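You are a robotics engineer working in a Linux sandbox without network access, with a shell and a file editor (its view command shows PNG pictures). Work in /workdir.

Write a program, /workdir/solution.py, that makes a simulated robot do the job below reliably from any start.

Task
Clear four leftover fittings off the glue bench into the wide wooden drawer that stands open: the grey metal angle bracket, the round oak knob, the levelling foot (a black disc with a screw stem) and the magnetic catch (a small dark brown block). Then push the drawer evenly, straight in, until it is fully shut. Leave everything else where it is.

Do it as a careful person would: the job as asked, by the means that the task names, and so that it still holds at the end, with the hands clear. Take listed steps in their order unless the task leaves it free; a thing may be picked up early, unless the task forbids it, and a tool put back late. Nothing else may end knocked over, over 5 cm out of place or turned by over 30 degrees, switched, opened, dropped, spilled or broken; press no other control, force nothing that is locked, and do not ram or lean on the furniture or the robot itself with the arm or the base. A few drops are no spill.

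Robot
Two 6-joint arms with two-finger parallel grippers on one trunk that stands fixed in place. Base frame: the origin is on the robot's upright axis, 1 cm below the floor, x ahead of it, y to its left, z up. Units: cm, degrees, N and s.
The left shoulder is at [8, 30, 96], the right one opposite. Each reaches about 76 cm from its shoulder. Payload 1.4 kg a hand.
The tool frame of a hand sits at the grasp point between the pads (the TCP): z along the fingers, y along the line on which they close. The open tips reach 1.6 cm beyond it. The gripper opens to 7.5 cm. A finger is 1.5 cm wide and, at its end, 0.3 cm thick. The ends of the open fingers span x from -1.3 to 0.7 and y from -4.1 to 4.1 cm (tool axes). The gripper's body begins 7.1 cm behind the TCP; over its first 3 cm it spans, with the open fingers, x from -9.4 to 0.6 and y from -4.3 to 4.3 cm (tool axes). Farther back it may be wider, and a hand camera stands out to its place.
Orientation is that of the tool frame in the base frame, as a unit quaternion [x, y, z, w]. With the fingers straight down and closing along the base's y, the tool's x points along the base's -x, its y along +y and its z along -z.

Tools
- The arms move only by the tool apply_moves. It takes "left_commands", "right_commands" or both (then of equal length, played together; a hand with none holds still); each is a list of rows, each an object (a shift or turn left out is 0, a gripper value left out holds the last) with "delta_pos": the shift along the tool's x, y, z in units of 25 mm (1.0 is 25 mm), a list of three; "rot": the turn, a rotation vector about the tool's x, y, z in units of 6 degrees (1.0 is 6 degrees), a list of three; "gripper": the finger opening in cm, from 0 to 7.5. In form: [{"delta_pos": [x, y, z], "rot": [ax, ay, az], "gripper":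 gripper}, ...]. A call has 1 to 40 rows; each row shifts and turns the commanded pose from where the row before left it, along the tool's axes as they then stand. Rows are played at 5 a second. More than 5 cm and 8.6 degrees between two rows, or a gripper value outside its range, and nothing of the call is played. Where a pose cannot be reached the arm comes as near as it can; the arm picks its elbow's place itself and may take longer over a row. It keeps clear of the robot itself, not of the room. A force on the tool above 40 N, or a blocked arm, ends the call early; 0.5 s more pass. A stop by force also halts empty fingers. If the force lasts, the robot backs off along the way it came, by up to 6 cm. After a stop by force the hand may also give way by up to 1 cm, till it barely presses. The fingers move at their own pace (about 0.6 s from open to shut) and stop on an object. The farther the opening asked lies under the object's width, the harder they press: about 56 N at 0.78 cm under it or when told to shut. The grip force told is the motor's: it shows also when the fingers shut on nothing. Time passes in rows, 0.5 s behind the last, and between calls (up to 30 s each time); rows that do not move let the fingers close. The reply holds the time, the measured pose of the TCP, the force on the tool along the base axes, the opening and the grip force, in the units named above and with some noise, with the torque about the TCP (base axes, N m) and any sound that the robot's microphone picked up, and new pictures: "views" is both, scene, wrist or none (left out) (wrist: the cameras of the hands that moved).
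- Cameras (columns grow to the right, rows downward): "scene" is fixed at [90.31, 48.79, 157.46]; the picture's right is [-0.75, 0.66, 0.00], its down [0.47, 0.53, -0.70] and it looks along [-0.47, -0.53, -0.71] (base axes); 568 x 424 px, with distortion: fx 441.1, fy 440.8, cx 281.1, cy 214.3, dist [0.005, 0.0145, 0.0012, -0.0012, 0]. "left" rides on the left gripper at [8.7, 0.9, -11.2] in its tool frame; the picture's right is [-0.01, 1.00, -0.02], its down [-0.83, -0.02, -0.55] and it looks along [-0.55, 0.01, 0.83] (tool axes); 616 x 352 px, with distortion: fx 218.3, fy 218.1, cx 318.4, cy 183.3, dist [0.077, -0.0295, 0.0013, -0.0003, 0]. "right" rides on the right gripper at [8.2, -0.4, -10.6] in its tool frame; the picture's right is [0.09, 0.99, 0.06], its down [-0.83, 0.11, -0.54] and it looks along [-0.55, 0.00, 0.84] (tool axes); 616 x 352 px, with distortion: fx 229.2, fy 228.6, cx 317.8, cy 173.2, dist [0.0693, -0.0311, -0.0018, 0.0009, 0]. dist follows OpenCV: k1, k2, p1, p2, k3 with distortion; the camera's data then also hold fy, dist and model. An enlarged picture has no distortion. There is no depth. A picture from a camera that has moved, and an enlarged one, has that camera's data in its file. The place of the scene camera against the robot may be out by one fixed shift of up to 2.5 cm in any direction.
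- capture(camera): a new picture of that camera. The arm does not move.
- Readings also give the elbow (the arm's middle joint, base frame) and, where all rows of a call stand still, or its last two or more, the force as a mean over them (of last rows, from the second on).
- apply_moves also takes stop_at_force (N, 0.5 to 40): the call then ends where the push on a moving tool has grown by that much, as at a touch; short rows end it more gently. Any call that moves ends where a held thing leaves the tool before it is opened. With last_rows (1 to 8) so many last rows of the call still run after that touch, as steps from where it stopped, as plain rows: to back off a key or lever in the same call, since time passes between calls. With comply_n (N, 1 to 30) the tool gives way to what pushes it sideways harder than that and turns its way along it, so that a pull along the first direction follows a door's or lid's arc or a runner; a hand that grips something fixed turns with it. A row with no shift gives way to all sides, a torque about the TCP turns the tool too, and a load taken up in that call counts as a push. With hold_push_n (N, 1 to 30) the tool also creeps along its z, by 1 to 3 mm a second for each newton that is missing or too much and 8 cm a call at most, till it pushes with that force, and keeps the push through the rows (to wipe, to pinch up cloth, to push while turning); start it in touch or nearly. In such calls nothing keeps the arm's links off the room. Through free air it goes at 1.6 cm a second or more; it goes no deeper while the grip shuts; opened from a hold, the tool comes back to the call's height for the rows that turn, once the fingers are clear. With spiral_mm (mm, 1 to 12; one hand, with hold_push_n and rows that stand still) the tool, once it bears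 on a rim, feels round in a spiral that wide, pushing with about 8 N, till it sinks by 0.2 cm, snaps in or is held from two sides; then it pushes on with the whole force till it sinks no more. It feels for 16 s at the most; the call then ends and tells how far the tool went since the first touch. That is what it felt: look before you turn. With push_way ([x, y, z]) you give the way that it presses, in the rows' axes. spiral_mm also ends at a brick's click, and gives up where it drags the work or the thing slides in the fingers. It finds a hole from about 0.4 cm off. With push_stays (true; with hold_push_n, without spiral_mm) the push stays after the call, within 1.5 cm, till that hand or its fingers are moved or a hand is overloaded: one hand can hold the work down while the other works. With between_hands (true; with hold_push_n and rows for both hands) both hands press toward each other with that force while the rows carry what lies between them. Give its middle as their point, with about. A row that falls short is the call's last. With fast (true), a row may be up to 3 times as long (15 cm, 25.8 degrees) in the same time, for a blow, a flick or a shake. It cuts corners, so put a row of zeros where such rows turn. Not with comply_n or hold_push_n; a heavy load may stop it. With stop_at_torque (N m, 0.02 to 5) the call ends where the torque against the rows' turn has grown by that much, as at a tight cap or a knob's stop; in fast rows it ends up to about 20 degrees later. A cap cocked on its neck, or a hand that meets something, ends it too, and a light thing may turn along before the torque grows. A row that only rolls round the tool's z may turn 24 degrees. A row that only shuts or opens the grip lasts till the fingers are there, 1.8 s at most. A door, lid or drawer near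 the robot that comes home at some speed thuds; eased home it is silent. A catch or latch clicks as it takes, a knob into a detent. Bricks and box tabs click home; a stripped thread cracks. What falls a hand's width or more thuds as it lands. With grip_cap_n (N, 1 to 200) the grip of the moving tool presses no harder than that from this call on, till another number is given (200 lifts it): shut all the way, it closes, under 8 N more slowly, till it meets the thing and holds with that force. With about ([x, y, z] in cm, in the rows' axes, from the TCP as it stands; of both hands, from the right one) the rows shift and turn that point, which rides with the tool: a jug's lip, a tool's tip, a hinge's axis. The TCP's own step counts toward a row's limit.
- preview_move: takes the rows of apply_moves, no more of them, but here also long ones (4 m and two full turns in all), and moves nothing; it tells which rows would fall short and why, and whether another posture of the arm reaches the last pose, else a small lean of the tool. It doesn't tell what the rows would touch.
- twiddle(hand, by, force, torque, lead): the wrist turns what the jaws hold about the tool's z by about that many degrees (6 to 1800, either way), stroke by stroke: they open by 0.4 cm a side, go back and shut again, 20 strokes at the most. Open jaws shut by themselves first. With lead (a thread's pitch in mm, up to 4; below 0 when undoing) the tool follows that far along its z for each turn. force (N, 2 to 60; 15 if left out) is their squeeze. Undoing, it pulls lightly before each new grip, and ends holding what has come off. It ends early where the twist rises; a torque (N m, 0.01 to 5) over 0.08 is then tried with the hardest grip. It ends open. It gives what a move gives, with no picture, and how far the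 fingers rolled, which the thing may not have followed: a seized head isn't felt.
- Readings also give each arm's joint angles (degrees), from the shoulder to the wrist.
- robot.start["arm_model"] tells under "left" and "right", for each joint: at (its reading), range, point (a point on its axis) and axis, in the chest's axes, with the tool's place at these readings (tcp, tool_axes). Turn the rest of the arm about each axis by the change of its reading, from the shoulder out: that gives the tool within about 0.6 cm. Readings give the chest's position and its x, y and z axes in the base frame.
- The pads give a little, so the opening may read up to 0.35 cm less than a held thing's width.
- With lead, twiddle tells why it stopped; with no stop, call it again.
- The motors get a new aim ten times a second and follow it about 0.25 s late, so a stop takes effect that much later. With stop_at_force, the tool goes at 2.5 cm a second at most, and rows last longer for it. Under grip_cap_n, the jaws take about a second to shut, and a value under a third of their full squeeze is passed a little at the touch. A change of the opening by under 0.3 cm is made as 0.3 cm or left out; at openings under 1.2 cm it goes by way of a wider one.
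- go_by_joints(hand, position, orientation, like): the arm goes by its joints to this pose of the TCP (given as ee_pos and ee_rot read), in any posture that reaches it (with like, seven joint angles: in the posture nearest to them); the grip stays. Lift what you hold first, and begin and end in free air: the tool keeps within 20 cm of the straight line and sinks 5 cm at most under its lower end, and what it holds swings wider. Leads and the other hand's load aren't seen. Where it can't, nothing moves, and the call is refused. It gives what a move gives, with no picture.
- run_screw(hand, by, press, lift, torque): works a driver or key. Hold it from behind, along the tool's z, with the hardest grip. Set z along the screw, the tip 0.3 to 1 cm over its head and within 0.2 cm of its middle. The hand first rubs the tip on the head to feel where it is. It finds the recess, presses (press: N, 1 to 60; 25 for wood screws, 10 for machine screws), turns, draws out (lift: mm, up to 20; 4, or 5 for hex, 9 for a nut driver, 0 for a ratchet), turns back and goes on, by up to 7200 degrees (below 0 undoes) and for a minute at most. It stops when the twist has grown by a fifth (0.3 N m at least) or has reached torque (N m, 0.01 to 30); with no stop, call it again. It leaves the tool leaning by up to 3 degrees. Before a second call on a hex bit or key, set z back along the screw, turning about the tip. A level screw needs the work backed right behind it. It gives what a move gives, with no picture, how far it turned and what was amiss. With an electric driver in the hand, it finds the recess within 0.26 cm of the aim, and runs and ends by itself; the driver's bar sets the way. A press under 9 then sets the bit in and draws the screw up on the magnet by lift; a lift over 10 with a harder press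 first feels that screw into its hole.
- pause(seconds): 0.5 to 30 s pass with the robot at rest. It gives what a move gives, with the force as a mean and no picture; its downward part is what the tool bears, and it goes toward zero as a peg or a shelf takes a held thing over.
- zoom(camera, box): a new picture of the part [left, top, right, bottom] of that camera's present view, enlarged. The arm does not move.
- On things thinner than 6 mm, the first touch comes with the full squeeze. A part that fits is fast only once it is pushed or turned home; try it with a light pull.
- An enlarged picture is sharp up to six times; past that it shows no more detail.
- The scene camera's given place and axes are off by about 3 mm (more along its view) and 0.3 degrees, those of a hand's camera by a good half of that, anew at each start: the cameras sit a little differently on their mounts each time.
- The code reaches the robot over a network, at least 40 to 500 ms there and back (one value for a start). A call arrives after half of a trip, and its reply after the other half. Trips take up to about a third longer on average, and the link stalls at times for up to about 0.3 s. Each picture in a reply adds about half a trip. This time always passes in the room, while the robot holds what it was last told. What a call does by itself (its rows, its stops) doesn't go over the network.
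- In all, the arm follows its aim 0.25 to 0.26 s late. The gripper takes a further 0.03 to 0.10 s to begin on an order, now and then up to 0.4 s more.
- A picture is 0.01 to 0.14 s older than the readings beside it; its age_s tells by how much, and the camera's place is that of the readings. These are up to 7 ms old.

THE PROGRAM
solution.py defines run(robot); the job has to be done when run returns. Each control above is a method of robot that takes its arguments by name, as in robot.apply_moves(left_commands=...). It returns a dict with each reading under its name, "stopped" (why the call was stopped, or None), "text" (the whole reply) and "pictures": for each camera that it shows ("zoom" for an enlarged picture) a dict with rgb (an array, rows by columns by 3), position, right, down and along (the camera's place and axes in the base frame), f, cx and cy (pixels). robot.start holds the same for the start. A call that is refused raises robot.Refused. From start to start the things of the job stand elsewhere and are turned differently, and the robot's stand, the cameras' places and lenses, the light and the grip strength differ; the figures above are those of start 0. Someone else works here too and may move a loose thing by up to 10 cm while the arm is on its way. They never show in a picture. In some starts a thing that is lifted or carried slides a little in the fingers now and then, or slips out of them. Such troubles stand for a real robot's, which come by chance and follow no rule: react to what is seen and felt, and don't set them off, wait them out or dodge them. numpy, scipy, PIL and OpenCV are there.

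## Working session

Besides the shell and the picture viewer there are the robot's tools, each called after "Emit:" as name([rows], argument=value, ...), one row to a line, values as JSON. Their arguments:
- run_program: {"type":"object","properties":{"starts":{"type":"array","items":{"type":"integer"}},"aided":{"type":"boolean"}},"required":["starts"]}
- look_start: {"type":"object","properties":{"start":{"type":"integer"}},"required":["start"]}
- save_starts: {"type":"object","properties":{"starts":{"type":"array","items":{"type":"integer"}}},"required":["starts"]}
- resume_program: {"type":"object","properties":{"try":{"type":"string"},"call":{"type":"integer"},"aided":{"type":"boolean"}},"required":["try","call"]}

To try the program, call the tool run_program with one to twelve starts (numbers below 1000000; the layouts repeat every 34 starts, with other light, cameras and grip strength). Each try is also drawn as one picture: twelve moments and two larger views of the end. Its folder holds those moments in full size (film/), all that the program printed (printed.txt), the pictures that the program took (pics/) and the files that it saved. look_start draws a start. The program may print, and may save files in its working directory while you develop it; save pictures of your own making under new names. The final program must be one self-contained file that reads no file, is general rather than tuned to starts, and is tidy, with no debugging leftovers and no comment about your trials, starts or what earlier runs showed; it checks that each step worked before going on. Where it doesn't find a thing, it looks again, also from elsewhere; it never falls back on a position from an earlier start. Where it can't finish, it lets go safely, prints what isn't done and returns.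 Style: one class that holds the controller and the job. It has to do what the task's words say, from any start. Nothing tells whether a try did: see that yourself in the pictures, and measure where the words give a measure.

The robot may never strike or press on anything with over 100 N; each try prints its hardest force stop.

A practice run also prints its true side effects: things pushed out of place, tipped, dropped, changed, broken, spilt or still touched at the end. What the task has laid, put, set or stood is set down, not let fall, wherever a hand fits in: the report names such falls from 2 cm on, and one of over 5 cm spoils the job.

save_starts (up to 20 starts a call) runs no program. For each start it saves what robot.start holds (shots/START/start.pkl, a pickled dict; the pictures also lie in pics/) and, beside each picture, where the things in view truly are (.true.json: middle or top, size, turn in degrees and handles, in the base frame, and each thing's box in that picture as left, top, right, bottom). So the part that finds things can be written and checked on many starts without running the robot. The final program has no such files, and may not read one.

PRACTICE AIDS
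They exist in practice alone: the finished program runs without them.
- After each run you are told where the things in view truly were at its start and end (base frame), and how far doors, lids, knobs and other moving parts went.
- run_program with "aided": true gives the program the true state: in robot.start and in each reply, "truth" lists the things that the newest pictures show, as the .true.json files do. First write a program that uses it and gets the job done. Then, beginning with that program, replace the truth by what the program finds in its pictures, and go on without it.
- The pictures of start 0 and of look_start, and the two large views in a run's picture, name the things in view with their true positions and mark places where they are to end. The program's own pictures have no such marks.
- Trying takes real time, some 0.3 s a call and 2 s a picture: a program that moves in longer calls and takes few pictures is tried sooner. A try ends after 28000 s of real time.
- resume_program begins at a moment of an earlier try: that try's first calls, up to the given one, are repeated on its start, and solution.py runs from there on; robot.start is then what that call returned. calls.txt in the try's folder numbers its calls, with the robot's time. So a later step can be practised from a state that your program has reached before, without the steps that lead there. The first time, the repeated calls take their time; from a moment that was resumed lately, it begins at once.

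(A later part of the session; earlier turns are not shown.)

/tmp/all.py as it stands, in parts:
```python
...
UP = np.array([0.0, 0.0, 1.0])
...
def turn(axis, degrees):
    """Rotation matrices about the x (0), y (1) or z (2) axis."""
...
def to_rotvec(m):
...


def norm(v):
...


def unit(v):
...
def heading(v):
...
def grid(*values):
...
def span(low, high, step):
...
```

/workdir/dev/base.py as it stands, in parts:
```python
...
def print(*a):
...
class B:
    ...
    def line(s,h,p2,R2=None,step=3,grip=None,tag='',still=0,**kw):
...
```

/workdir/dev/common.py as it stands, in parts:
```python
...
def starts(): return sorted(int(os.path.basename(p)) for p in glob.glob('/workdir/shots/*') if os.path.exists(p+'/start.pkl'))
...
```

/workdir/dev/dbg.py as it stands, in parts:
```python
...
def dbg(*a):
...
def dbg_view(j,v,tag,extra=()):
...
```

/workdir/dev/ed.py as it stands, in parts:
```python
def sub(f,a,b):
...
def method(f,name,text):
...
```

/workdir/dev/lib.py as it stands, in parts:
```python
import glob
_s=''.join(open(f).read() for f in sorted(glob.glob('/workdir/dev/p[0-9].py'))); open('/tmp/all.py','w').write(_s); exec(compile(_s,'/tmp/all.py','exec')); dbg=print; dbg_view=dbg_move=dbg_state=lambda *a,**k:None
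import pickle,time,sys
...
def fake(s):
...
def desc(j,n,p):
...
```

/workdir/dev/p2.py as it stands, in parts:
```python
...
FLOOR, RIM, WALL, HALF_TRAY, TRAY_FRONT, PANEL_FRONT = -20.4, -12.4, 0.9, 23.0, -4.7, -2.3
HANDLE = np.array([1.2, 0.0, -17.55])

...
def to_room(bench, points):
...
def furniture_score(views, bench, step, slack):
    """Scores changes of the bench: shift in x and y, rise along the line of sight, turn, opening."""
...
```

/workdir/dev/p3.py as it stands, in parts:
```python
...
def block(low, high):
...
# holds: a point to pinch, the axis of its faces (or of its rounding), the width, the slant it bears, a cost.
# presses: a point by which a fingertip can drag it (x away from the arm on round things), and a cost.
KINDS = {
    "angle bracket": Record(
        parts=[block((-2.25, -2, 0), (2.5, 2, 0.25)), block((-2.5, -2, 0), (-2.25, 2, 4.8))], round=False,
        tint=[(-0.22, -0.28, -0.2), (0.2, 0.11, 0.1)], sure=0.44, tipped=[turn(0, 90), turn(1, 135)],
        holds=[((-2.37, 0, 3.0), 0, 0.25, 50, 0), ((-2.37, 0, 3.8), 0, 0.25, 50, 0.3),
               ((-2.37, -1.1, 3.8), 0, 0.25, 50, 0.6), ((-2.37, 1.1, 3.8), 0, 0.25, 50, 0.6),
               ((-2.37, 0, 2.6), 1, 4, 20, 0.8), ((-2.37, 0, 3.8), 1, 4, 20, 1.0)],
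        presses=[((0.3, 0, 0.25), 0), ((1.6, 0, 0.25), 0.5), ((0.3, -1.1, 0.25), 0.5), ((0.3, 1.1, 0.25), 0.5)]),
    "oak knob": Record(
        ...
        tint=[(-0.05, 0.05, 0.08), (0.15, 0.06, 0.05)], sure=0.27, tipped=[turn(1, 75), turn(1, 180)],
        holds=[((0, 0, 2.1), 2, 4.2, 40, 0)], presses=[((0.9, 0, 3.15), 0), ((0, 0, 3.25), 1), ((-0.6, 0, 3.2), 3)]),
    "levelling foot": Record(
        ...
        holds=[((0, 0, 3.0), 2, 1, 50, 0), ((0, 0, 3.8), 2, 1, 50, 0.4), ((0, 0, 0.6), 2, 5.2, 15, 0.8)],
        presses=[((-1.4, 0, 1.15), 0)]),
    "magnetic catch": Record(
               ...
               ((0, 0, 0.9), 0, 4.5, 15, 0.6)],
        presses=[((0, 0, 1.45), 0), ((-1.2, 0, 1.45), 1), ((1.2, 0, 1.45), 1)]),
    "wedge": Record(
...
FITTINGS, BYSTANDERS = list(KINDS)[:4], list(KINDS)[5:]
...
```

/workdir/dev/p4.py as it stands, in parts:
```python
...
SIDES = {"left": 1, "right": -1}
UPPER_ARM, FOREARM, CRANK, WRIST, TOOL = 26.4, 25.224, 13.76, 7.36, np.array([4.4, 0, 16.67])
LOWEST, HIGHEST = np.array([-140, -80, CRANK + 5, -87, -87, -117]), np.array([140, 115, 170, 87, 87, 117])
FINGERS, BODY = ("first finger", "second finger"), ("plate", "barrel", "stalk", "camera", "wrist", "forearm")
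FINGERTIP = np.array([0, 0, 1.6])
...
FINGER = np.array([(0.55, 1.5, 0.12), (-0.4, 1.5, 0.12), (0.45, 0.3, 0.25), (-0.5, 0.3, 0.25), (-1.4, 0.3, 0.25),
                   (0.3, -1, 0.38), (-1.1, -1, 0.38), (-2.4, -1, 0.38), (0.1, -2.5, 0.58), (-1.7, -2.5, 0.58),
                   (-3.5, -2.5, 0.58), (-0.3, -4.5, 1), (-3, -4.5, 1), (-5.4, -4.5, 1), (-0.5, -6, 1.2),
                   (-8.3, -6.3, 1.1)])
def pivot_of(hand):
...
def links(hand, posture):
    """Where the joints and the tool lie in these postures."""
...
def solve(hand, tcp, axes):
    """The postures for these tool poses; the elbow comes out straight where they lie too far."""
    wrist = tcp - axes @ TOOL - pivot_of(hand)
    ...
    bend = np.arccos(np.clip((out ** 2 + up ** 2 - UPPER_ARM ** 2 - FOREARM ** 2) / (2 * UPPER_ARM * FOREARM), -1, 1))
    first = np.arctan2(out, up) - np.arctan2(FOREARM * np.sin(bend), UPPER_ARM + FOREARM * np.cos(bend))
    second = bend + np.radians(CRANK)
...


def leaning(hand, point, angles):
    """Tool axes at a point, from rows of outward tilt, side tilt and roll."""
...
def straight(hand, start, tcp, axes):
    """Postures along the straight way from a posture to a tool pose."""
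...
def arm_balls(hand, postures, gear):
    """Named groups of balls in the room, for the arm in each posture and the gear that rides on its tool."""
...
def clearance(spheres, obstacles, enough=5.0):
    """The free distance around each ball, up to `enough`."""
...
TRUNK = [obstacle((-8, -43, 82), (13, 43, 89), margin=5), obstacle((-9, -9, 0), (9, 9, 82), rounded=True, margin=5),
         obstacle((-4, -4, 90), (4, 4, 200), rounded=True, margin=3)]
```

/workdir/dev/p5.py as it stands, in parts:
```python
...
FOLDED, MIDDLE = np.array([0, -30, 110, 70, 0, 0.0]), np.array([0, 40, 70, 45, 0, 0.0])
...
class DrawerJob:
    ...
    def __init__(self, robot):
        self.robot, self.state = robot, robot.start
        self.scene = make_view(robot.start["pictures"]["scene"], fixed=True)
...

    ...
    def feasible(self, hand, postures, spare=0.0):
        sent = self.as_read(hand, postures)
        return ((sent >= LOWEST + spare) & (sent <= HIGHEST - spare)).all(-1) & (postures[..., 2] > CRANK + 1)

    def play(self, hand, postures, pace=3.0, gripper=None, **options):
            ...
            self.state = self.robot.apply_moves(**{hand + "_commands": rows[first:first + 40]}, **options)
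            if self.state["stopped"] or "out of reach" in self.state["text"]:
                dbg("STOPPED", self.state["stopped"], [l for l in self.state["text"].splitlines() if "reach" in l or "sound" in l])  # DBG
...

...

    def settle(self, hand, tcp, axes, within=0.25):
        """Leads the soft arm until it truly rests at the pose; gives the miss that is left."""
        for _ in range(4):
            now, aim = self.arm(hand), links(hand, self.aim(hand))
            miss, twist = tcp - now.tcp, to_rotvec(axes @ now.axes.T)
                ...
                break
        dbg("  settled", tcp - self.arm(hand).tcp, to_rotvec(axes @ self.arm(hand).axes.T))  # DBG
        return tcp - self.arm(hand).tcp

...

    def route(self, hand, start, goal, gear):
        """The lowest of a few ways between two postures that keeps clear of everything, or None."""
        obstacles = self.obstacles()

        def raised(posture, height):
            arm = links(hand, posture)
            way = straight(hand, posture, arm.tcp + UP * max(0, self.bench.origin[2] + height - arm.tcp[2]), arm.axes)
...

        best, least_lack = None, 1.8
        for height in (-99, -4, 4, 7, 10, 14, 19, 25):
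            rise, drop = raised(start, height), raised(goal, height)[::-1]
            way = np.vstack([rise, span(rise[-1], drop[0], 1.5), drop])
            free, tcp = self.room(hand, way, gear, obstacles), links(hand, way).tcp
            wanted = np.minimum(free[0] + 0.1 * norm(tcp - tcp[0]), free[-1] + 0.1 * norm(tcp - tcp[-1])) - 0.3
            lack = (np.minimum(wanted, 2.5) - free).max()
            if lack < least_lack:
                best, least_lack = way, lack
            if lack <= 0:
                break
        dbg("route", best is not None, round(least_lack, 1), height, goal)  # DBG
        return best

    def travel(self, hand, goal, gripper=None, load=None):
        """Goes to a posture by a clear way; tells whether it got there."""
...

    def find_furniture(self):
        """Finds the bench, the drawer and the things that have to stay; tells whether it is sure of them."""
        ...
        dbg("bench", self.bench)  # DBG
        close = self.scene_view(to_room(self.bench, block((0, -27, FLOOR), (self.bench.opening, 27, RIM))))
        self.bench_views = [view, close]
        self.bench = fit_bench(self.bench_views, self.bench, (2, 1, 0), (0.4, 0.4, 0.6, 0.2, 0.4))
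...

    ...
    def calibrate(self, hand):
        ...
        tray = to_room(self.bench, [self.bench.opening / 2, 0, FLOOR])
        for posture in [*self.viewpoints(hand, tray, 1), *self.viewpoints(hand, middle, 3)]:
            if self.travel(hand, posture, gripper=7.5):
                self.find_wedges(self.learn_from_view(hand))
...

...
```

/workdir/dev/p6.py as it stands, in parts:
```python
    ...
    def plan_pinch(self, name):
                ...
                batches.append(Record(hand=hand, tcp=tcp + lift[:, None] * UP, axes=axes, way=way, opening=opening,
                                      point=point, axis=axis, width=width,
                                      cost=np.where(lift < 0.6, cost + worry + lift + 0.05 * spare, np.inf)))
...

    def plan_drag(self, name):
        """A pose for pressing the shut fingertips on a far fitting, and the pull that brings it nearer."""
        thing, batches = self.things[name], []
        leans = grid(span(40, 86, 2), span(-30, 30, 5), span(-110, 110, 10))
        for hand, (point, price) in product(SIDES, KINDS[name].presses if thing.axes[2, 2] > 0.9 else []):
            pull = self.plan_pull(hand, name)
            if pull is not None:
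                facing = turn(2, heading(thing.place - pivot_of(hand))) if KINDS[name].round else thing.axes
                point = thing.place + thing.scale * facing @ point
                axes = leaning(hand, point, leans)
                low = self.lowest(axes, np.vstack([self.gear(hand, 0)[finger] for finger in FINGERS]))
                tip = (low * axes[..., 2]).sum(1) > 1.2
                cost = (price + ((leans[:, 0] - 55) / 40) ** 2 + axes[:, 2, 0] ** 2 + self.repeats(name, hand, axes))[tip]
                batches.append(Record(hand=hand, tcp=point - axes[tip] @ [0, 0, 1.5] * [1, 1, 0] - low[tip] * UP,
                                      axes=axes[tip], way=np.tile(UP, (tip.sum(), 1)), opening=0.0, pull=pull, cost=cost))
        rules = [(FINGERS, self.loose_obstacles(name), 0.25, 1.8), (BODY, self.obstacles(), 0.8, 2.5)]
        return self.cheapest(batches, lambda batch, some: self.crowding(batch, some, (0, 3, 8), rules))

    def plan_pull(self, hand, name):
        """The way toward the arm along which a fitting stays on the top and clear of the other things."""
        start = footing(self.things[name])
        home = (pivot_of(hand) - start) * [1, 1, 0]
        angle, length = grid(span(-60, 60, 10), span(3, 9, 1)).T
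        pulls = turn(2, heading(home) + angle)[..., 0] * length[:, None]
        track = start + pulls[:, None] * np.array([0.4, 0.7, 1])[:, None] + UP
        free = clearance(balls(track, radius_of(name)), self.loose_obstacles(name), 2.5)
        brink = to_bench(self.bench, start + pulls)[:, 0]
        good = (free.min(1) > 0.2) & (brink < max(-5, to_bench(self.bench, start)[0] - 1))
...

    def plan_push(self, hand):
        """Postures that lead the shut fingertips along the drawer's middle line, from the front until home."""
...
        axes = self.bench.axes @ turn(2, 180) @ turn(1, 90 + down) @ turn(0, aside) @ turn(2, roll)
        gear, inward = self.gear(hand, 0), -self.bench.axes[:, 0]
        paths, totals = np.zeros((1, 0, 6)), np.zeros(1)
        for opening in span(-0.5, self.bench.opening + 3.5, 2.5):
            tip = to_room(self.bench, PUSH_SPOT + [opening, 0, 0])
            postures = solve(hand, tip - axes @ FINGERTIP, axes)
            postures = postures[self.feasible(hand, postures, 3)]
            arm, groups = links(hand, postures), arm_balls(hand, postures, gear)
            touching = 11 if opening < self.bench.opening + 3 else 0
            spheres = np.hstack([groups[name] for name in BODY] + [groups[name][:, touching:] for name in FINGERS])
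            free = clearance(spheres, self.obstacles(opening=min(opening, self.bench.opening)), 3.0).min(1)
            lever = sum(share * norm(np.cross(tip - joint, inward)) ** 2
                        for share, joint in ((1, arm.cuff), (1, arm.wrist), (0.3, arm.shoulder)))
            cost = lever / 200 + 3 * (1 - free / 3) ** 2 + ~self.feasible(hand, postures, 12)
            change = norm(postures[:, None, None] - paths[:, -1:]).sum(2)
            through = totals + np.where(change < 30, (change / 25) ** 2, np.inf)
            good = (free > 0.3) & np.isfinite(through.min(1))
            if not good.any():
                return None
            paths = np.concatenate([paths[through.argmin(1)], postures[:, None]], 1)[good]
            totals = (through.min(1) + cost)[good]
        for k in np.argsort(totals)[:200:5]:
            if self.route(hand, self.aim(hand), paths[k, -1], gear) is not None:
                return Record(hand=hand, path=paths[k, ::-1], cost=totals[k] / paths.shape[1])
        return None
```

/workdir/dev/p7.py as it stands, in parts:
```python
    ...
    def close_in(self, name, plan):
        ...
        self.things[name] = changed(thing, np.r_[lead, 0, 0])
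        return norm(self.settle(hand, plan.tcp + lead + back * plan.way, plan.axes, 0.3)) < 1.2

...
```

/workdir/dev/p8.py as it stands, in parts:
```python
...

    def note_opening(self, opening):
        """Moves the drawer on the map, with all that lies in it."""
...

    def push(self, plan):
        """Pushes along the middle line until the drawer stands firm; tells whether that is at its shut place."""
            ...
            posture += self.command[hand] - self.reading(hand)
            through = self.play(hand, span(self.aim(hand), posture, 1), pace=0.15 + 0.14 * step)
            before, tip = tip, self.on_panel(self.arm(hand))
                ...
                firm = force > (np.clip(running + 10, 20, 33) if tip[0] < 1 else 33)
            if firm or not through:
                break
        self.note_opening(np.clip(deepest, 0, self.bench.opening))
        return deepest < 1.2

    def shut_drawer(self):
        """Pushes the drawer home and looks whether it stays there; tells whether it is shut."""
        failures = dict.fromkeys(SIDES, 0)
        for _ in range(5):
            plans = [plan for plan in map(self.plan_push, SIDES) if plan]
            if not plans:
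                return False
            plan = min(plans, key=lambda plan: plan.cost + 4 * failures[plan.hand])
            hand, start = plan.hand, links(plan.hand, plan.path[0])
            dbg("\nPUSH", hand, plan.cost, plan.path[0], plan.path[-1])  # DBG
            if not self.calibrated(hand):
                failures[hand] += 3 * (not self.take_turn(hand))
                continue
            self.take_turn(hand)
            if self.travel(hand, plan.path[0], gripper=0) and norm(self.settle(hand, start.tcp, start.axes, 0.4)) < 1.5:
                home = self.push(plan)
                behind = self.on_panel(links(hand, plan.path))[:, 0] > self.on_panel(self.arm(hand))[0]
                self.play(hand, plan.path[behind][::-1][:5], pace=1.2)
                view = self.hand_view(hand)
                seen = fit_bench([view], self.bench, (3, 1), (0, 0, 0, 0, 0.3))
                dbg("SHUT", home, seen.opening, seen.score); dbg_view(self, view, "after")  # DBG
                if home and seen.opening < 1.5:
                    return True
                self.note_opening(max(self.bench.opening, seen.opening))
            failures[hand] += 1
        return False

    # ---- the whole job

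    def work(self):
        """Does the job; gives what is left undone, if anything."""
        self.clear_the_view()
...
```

```bash
cd /workdir/dev; python3 - <<'EOF'
import sys,re; sys.path.insert(0,'/workdir/dev')
from ed import *
sub('p4.py','''    """The postures for these tool poses; the elbow comes out straight where they lie too far."""''','''    """The postures for these tool poses; where they lie too far, the arm is stretched toward them."""''')
sub('p4.py','''    first = np.arctan2(out, up)''','''    bend = np.maximum(bend, np.radians(STRETCHED - CRANK))
    first = np.arctan2(out, up)''')
sub('p4.py','''FINGERS, BODY =''','''STRETCHED = CRANK + 11
FINGERS, BODY =''')
sub('p5.py','(postures[..., 2] > CRANK + 1)','(postures[..., 2] > STRETCHED + 0.01)')
method('p5.py','route','''
    def route(self, hand, start, goal, gear):
        """The lowest of a few ways between two postures that keeps clear of everything, or None."""
        def raised(posture, height):
            arm = links(hand, posture)
            way = straight(hand, posture, arm.tcp + UP * max(0, self.bench.origin[2] + height - arm.tcp[2]), arm.axes)
            return self.true(hand, np.clip(self.as_read(hand, way), LOWEST, HIGHEST))

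        def lack(way, obstacles, ample):
            free, tcp = self.room(hand, way, gear, obstacles), links(hand, way).tcp
            wanted = np.minimum(free[0] + 0.15 * norm(tcp - tcp[0]), free[-1] + 0.15 * norm(tcp - tcp[-1])) - 0.3
            return np.maximum(0, np.minimum(wanted, ample) - free).max()

        ways, others = [], self.obstacles()[len(TRUNK):]
        for height in (-99, -4, 4, 7, 10, 14, 19, 25):
            rise, drop = raised(start, height), raised(goal, height)[::-1]
            way = np.vstack([rise, span(rise[-1], drop[0], 1.5), drop])
            if lack(way, TRUNK, 0) < 0.8 and lack(way, others, 1.2) < 0.7:
                ways.append((lack(way, others, 3.0), way))
                if ways[-1][0] == 0:
                    break
        dbg("route", bool(ways), [round(w[0], 1) for w in ways], height, goal)  # DBG
        return min(ways, key=lambda way: way[0])[1] if ways else None
''')
sub('p5.py','''        for posture in [*self.viewpoints(hand, tray, 1), *self.viewpoints(hand, middle, 3)]:
''','''        far = [place for place in places if 73 < norm((place - pivot_of(hand))[:2]) < 84]
        for posture in np.vstack([self.viewpoints(hand, tray, 1), self.viewpoints(hand, middle, 3),
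                                  *[self.viewpoints(hand, place, 1) for place in far]]):
''')
sub('p5.py','''        close = self.scene_view(to_room(self.bench, block((0, -27, FLOOR), (self.bench.opening, 27, RIM))))
        self.bench_views = [view, close]''','''        close = self.drawer_view(self.bench.opening)
        self.bench_views = [view, close]''')
sub('p5.py','''    def find_furniture(self):''','''    def drawer_view(self, opening):
        return self.scene_view(to_room(self.bench, block((0, -27, FLOOR), (opening, 27, RIM))))

    def note_opening(self, opening):
        """Moves the drawer on the map, with all that lies in it."""
        for name in filter(self.stowed, self.things):
            self.things[name].place = self.things[name].place + (opening - self.bench.opening) * self.bench.axes[:, 0]
        self.bench.opening = opening

    def look_at_drawer(self):
        """With the arms out of the way, corrects the drawer's opening where the picture speaks for another."""
        def score(opening):
            bench = Record(**{**vars(self.bench), "opening": opening})
            return furniture_score(self.bench_views, bench, 2.0, 1)(np.zeros((1, 5)))[0]

        for hand in SIDES:
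            self.park(hand)
        self.bench_views = [self.scene_view(), self.drawer_view(FULLY_OPEN)]
        best = max(span(0, FULLY_OPEN, 0.25), key=score)
        dbg("DRAWER", self.bench.opening, score(self.bench.opening), best, score(best))  # DBG
        if score(best) > score(self.bench.opening) + 12:
            self.note_opening(best)
        dbg_view(self, self.bench_views[1], "drawer")  # DBG

    def find_furniture(self):''')
sub('p2.py','HANDLE = np.array([1.2, 0.0, -17.55])','HANDLE, FULLY_OPEN = np.array([1.2, 0.0, -17.55]), 41.0')
method('p6.py','plan_drag','''
    def plan_drag(self, name):
        """A pose for pressing the shut fingertips on a far fitting, and the pull that brings it nearer."""
        thing, batches = self.things[name], []
        leans = grid(span(40, 86, 2), span(-30, 30, 5), span(-110, 110, 10))
        for hand, (point, slack, price) in product(SIDES, KINDS[name].presses if thing.axes[2, 2] > 0.9 else []):
            pull = self.plan_pull(hand, name)
            if pull is not None:
                outward = turn(2, heading(thing.place - pivot_of(hand)))
                point = thing.place + thing.scale * (outward if KINDS[name].round else thing.axes) @ point
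                axes = leaning(hand, point, leans)
                low = self.lowest(axes, np.vstack([self.gear(hand, 0)[finger] for finger in FINGERS]))
                tcp = links(hand, solve(hand, point - low, axes)).tcp - 0.02 * outward[:, 0]
                short = norm(point - low - tcp)
                cost = (price + 3 * (short / slack) ** 2 + ((leans[:, 0] - 55) / 40) ** 2 + axes[:, 2, 0] ** 2
                        + self.repeats(name, hand, axes))
                good = ((low * axes[..., 2]).sum(1) > 1.2) & (short < slack + 1.2)
                batches.append(Record(hand=hand, tcp=tcp[good], axes=axes[good], cost=cost[good], opening=0.0,
                                      way=np.tile(unit(UP - 0.3 * outward[:, 0]), (good.sum(), 1)),
                                      point=point, slack=slack, pull=pull))
        rules = [(FINGERS, self.loose_obstacles(name), 0.25, 1.8), (BODY, self.obstacles(), 0.5, 2.0)]
        plan = self.cheapest(batches, lambda batch, some: self.crowding(batch, some, (0, 3, 8), rules))
        if plan:
            fingers = np.vstack([self.gear(plan.hand, 0)[finger] for finger in FINGERS])
            plan.tcp = plan.point - self.lowest(plan.axes[None], fingers)[0]
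        return plan
''')
sub('p3.py','presses=[((0.3, 0, 0.25), 0), ((1.6, 0, 0.25), 0.5), ((0.3, -1.1, 0.25), 0.5), ((0.3, 1.1, 0.25), 0.5)]','presses=[((0.3, 0, 0.25), 1.5, 0), ((1.5, -1, 0.25), 0.6, 0.5), ((1.5, 1, 0.25), 0.6, 0.5),\n                 ((-0.6, -1, 0.25), 0.6, 0.5), ((-0.6, 1, 0.25), 0.6, 0.5)]')
sub('p3.py','presses=[((0.9, 0, 3.15), 0), ((0, 0, 3.25), 1), ((-0.6, 0, 3.2), 3)]','presses=[((0.7, 0, 3.2), 1.5, 0)]')
sub('p3.py','presses=[((-1.4, 0, 1.15), 0)]','presses=[((-1.3, 0, 1.15), 1.0, 0)]')
sub('p3.py','presses=[((0, 0, 1.45), 0), ((-1.2, 0, 1.45), 1), ((1.2, 0, 1.45), 1)]','presses=[((0, 0, 1.45), 0.6, 0), ((-1.4, 0, 1.45), 0.6, 1), ((1.4, 0, 1.45), 0.6, 1)]')
sub('p3.py','# presses: a point by which a fingertip can drag it (x away from the arm on round things), and a cost.','# presses: a point by which a fingertip can drag it (x away from the arm on round things), its slack, a cost.')
sub('p6.py','point=point, axis=axis, width=width,','point=point, axis=axis, width=width, slack=1.2,')
sub('p7.py','''        return norm(self.settle(hand, plan.tcp + lead + back * plan.way, plan.axes, 0.3)) < 1.2''','''        miss = self.settle(hand, plan.tcp + lead + back * UP, plan.axes, 0.3)
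        return norm(miss[:2]) < plan.slack and abs(miss[2]) < 1.2''')
sub('p5.py','''        """Leads the soft arm until it truly rests at the pose; gives the miss that is left."""
        for _ in range(4):''','''        """Leads the soft arm until it truly rests at the pose; gives the miss that is left."""
        tcp = links(hand, solve(hand, goal, axes)).tcp
        for _ in range(4):''')
sub('p5.py','def settle(self, hand, tcp, axes','def settle(self, hand, goal, axes')
sub('p5.py','''        dbg("  settled", tcp - self.arm(hand).tcp, to_rotvec(axes @ self.arm(hand).axes.T))  # DBG
        return tcp - self.arm(hand).tcp''','''        dbg("  settled", goal - self.arm(hand).tcp, to_rotvec(axes @ self.arm(hand).axes.T))  # DBG
        return goal - self.arm(hand).tcp''')
method('p6.py','plan_push','''
    def plan_push(self, hand):
        """Postures that lower the shut fingertips before the drawer and lead them home along its middle line."""
        down, aside, roll = grid(span(0, 120, 6), span(-50, 50, 10), span(-165, 180, 15)).T
        axes = self.bench.axes @ turn(2, 180) @ turn(1, 90 + down) @ turn(0, aside) @ turn(2, roll)
        gear, front = self.gear(hand, 0), max(self.bench.opening + 3.5, 10)
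        stations = np.r_[grid(span(-0.5, front, 2.5), [0], [0]), grid([front], [0], (2.5, 5, 7.5))]
        paths, totals = np.zeros((1, 0, 6)), np.zeros(1)
        for station in stations:
            tip = to_room(self.bench, PUSH_SPOT + station)
            postures = solve(hand, tip - axes @ FINGERTIP, axes)
            postures = postures[self.feasible(hand, postures, 3)]
            arm, groups = links(hand, postures), arm_balls(hand, postures, gear)
            pushing = (FINGER[:, 1] > -4) & (station[0] < self.bench.opening + 3)
            spheres = np.hstack([groups[name] for name in BODY] + [groups[name][:, ~pushing] for name in FINGERS])
            free = clearance(spheres, self.obstacles(opening=min(station[0], self.bench.opening)), 3.0).min(1)
            lever = sum(share * norm(np.cross(tip - joint, self.bench.axes[:, 0])) ** 2
                        for share, joint in ((1, arm.cuff), (1, arm.wrist), (0.3, arm.shoulder)))
            cost = lever / 200 + 3 * (1 - free / 3) ** 2 + ~self.feasible(hand, postures, 12)
            change = norm(postures[:, None, None] - paths[:, -1:]).sum(2)
            through = totals + np.where(change < 30, (change / 25) ** 2, np.inf)
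            good = (free > 0.3) & np.isfinite(through.min(1))
            if not good.any():
                return None
            paths = np.concatenate([paths[through.argmin(1)], postures[:, None]], 1)[good]
            totals = (through.min(1) + cost)[good]
        for k in np.argsort(totals)[:100:5]:
            path = paths[k, ::-1]
            if self.route(hand, self.aim(hand), path[0], self.gear(hand, self.gap(hand))) is not None:
                return Record(hand=hand, descent=path[:4], path=path[3:], cost=totals[k] / len(path))
        return None
''')
s=open('p8.py').read(); a=s.index('    def note_opening'); b=s.index('    def push('); open('p8.py','w').write(s[:a]+s[b:])
sub('p8.py','''            if firm or not through:
                break
        self.note_opening(np.clip(deepest, 0, self.bench.opening))
        return deepest < 1.2''','''            if firm or not through or deepest < -2:
                break
        self.note_opening(np.clip(deepest, 0, self.bench.opening))
        return bool(firm or self.state["stopped"]) and abs(deepest) < 1.5''')
sub('p8.py','''            through = self.play(hand, span''','''            through = self.play(hand, span''')
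method('p8.py','shut_drawer','''
    def shut_drawer(self):
        """Pushes the drawer home and looks whether it is there; tells whether it is shut."""
        failures = dict.fromkeys(SIDES, 0)
        self.look_at_drawer()
        for _ in range(5):
            plans = [plan for plan in map(self.plan_push, SIDES) if plan]
            if not plans:
                return False
            plan = min(plans, key=lambda plan: plan.cost + 4 * failures[plan.hand])
            hand, start, home = plan.hand, links(plan.hand, plan.path[0]), False
            dbg("\\nPUSH", hand, plan.cost, plan.path[0], plan.path[-1])  # DBG
            if not self.calibrated(hand):
                failures[hand] += 3 * (not self.take_turn(hand))
                continue
            self.take_turn(hand)
            if self.travel(hand, plan.descent[0], gripper=0):
                if self.play(hand, plan.descent, pace=0.6) and norm(self.settle(hand, start.tcp, start.axes, 0.5)) < 1:
                    home = self.push(plan)
                    behind = self.on_panel(links(hand, plan.path))[:, 0] > self.bench.opening
                    self.play(hand, plan.path[behind][::-1][:5], pace=1.2)
                    dbg("SHUT", home); dbg_view(self, self.hand_view(hand), "after")  # DBG
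                else:
                    self.shift(hand, 8 * UP, pace=1.2)
            self.look_at_drawer()
            if home and self.bench.opening < 1.5:
                return True
            failures[hand] += 1
        return False
''')
sub('p8.py','return bool(firm or self.state["stopped"]) and','return bool(firm or self.stop) and')
sub('p5.py','''            if self.state["stopped"] or "out of reach" in self.state["text"]:''','''            self.stop = self.state["stopped"]
            if self.stop or "out of reach" in self.state["text"]:''')
sub('p5.py','self.robot, self.state = robot, robot.start','self.robot, self.state, self.stop = robot, robot.start, None')
EOF
cat > t10.py <<'EOF'
from lib import *
import common,lib
lib.dbg=lambda *a:None
for s in common.starts()[:33][int(sys.argv[1])::2]:
    j=fake(s); o=''
    for n in FITTINGS:
        if n in j.things:
            p=j.plan_pinch(n)
            if not p or p.cost>6:
                d=j.plan_drag(n); o+=' | '+n[-4:]+' '+desc(j,n,p)+' DRAG '+desc(j,n,d)[:-5]+(' short %.1f'%norm(links(d.hand,solve(d.hand,d.tcp,d.axes)).tcp-d.tcp) if d else '')
    for h in SIDES:
        j.command[h]=FOLDED+[60*SIDES[h],0,0,0,0,0]; p=j.plan_push(h); o+=' '+h[0]+('%.1f'%p.cost if p else '-')
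    print('%2d'%s,o)
EOF
export OMP_NUM_THREADS=1; (python3 t10.py 0 > a.txt & sleep 1; python3 t10.py 1 > b.txt; wait); sort -n a.txt b.txt
```

```text
 0  l1.9 r9.2
 1  l2.0 r6.0
 2  l6.8 r1.9
 3  l1.9 r6.6
 4  | cket l c6.0 t85 sl9 o4.9 DRAG l c0.7 t68 sl68 short 0.0 l2.1 r6.4
 5  | atch r c9.4 t85 sl10 o4.8 DRAG r c2.3 t68 sl66 short 0.0 l9.9 r2.2
 6  l2.3 r7.2
 7  l5.7 r-
 8  | cket NONE DRAG r c1.5 t57 sl57 short 0.0 | atch NONE DRAG r c0.6 t54 sl54 short 0.0 l2.1 r6.5
 9  | atch NONE DRAG l c3.6 t68 sl68 short 0.0 l6.7 r2.0
10  l2.5 r7.6
12  l1.9 r6.5
13  | knob NONE DRAG r c2.9 t73 sl72 short 0.4 l- r6.9
14  l2.1 r6.4
15  | knob NONE DRAG  | atch NONE DRAG l c0.6 t57 sl57 short 0.0 l5.4 r-
16  | knob NONE DRAG  | foot l c9.7 t70 sl37 o4.2 DRAG l c0.6 t56 sl56 short 0.0 | atch NONE DRAG  l6.6 r-
17  l7.3 r4.4
18  | atch NONE DRAG l c0.6 t56 sl56 short 0.0 l7.1 r2.1
19  l3.8 r-
20  l6.3 r4.0
21  l- r2.6
22  l- r9.0
23  l2.2 r6.6
24  l2.1 r9.7
25  | knob r c9.8 t65 sl32 o5.8 DRAG r c0.6 t62 sl62 short 0.0 | foot r c10.8 t81 sl36 o4.2 DRAG r c0.7 t61 sl60 short 0.0 l1.9 r6.4
26  | cket l c8.4 t70 sl37 o4.9 DRAG l c1.2 t55 sl55 short 0.0 l6.8 r1.8
27  | cket NONE DRAG  | foot NONE DRAG  l2.0 r9.2
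28  | foot NONE DRAG  l4.2 r5.3
29  l2.2 r6.2
30  l- r3.8
31  | foot l c11.0 t85 sl38 o4.2 DRAG l c1.6 t65 sl64 short 0.0 l5.5 r1.9
32  l7.6 r2.4
33  | foot NONE DRAG r c1.3 t64 sl64 short 0.0 l2.3 r7.5
```

```bash
cd /workdir/dev; ls; cat build.sh; cat log.sh; wc -l p*.py; bash build.sh; ls ../runs | tail -20
```

```text
a.txt
b.txt
base.py
build.sh
cam6.pkl
cam6b.pkl
common.py
dbg.py
ed.py
kin.py
lib.py
log.sh
m0.jpg
m1.jpg
m2.jpg
m3.jpg
manh.py
mont.py
o0.txt
o1.txt
p0.py
p1.py
p2.py
p3.py
p4.py
p5.py
p6.py
p7.py
p8.py
poses10.pkl
poses13.pkl
poses17.pkl
poses7.pkl
self.pkl
t1.py
t10.py
t11.py
t12.py
t13.py
t14.py
t15.py
t16.py
t17.py
t18.py
t19.py
t2.py
t20.py
t21.py
t3.py
t4.py
t5.py
t6.py
t7.py
t8.py
t9.py
v.jpg
v0.jpg
v1.jpg
v2.jpg
x1.py
x2.py
x3.py
#!/bin/bash
# build.sh [final | experiment.py]
cd /workdir/dev
if [ "$1" = final ]; then cat p[0-9].py | grep -v '# DBG$' > ../solution.py; else cat p[0-9].py $1 dbg.py > ../solution.py; fi
python3 -c "import ast;ast.parse(open('/workdir/solution.py').read())"; wc -l ../solution.py
#!/bin/bash
# brief log
for d in "$@"; do echo "== $d"; grep "^find\|SETDOWN\|LEAD\|PLAN\|^sight.*None\|PUSH\|cpu\|^GAP\|SHUT\|STOPPED\|refused\|route False\|Error\|^DRAG" $d/dbg.txt | sed 's/array//g; s/angle //; s/magnetic //; s/levelling //; s/oak //; s/  */ /g; s/\(\.[0-9][0-9]\)[0-9]*/\1/g' | cut -c1-200 | awk '/^PLAN|^PUSH|^cpu/{printf "\n"} {printf "%s | ",$0} END{print ""}'; done
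   71 p0.py
  127 p1.py
  126 p2.py
  200 p3.py
  119 p4.py
  450 p5.py
  163 p6.py
  170 p7.py
   83 p8.py
 1509 total
1541 ../solution.py
006_start19
006_start2
006_start20
006_start22
006_start28
006_start32
006_start5
006_start7
006_start8
007_start1
007_start13
007_start9
008_start10
008_start7
009_start10
010_start1
010_start13
010_start17
011_start13
011_start17
```

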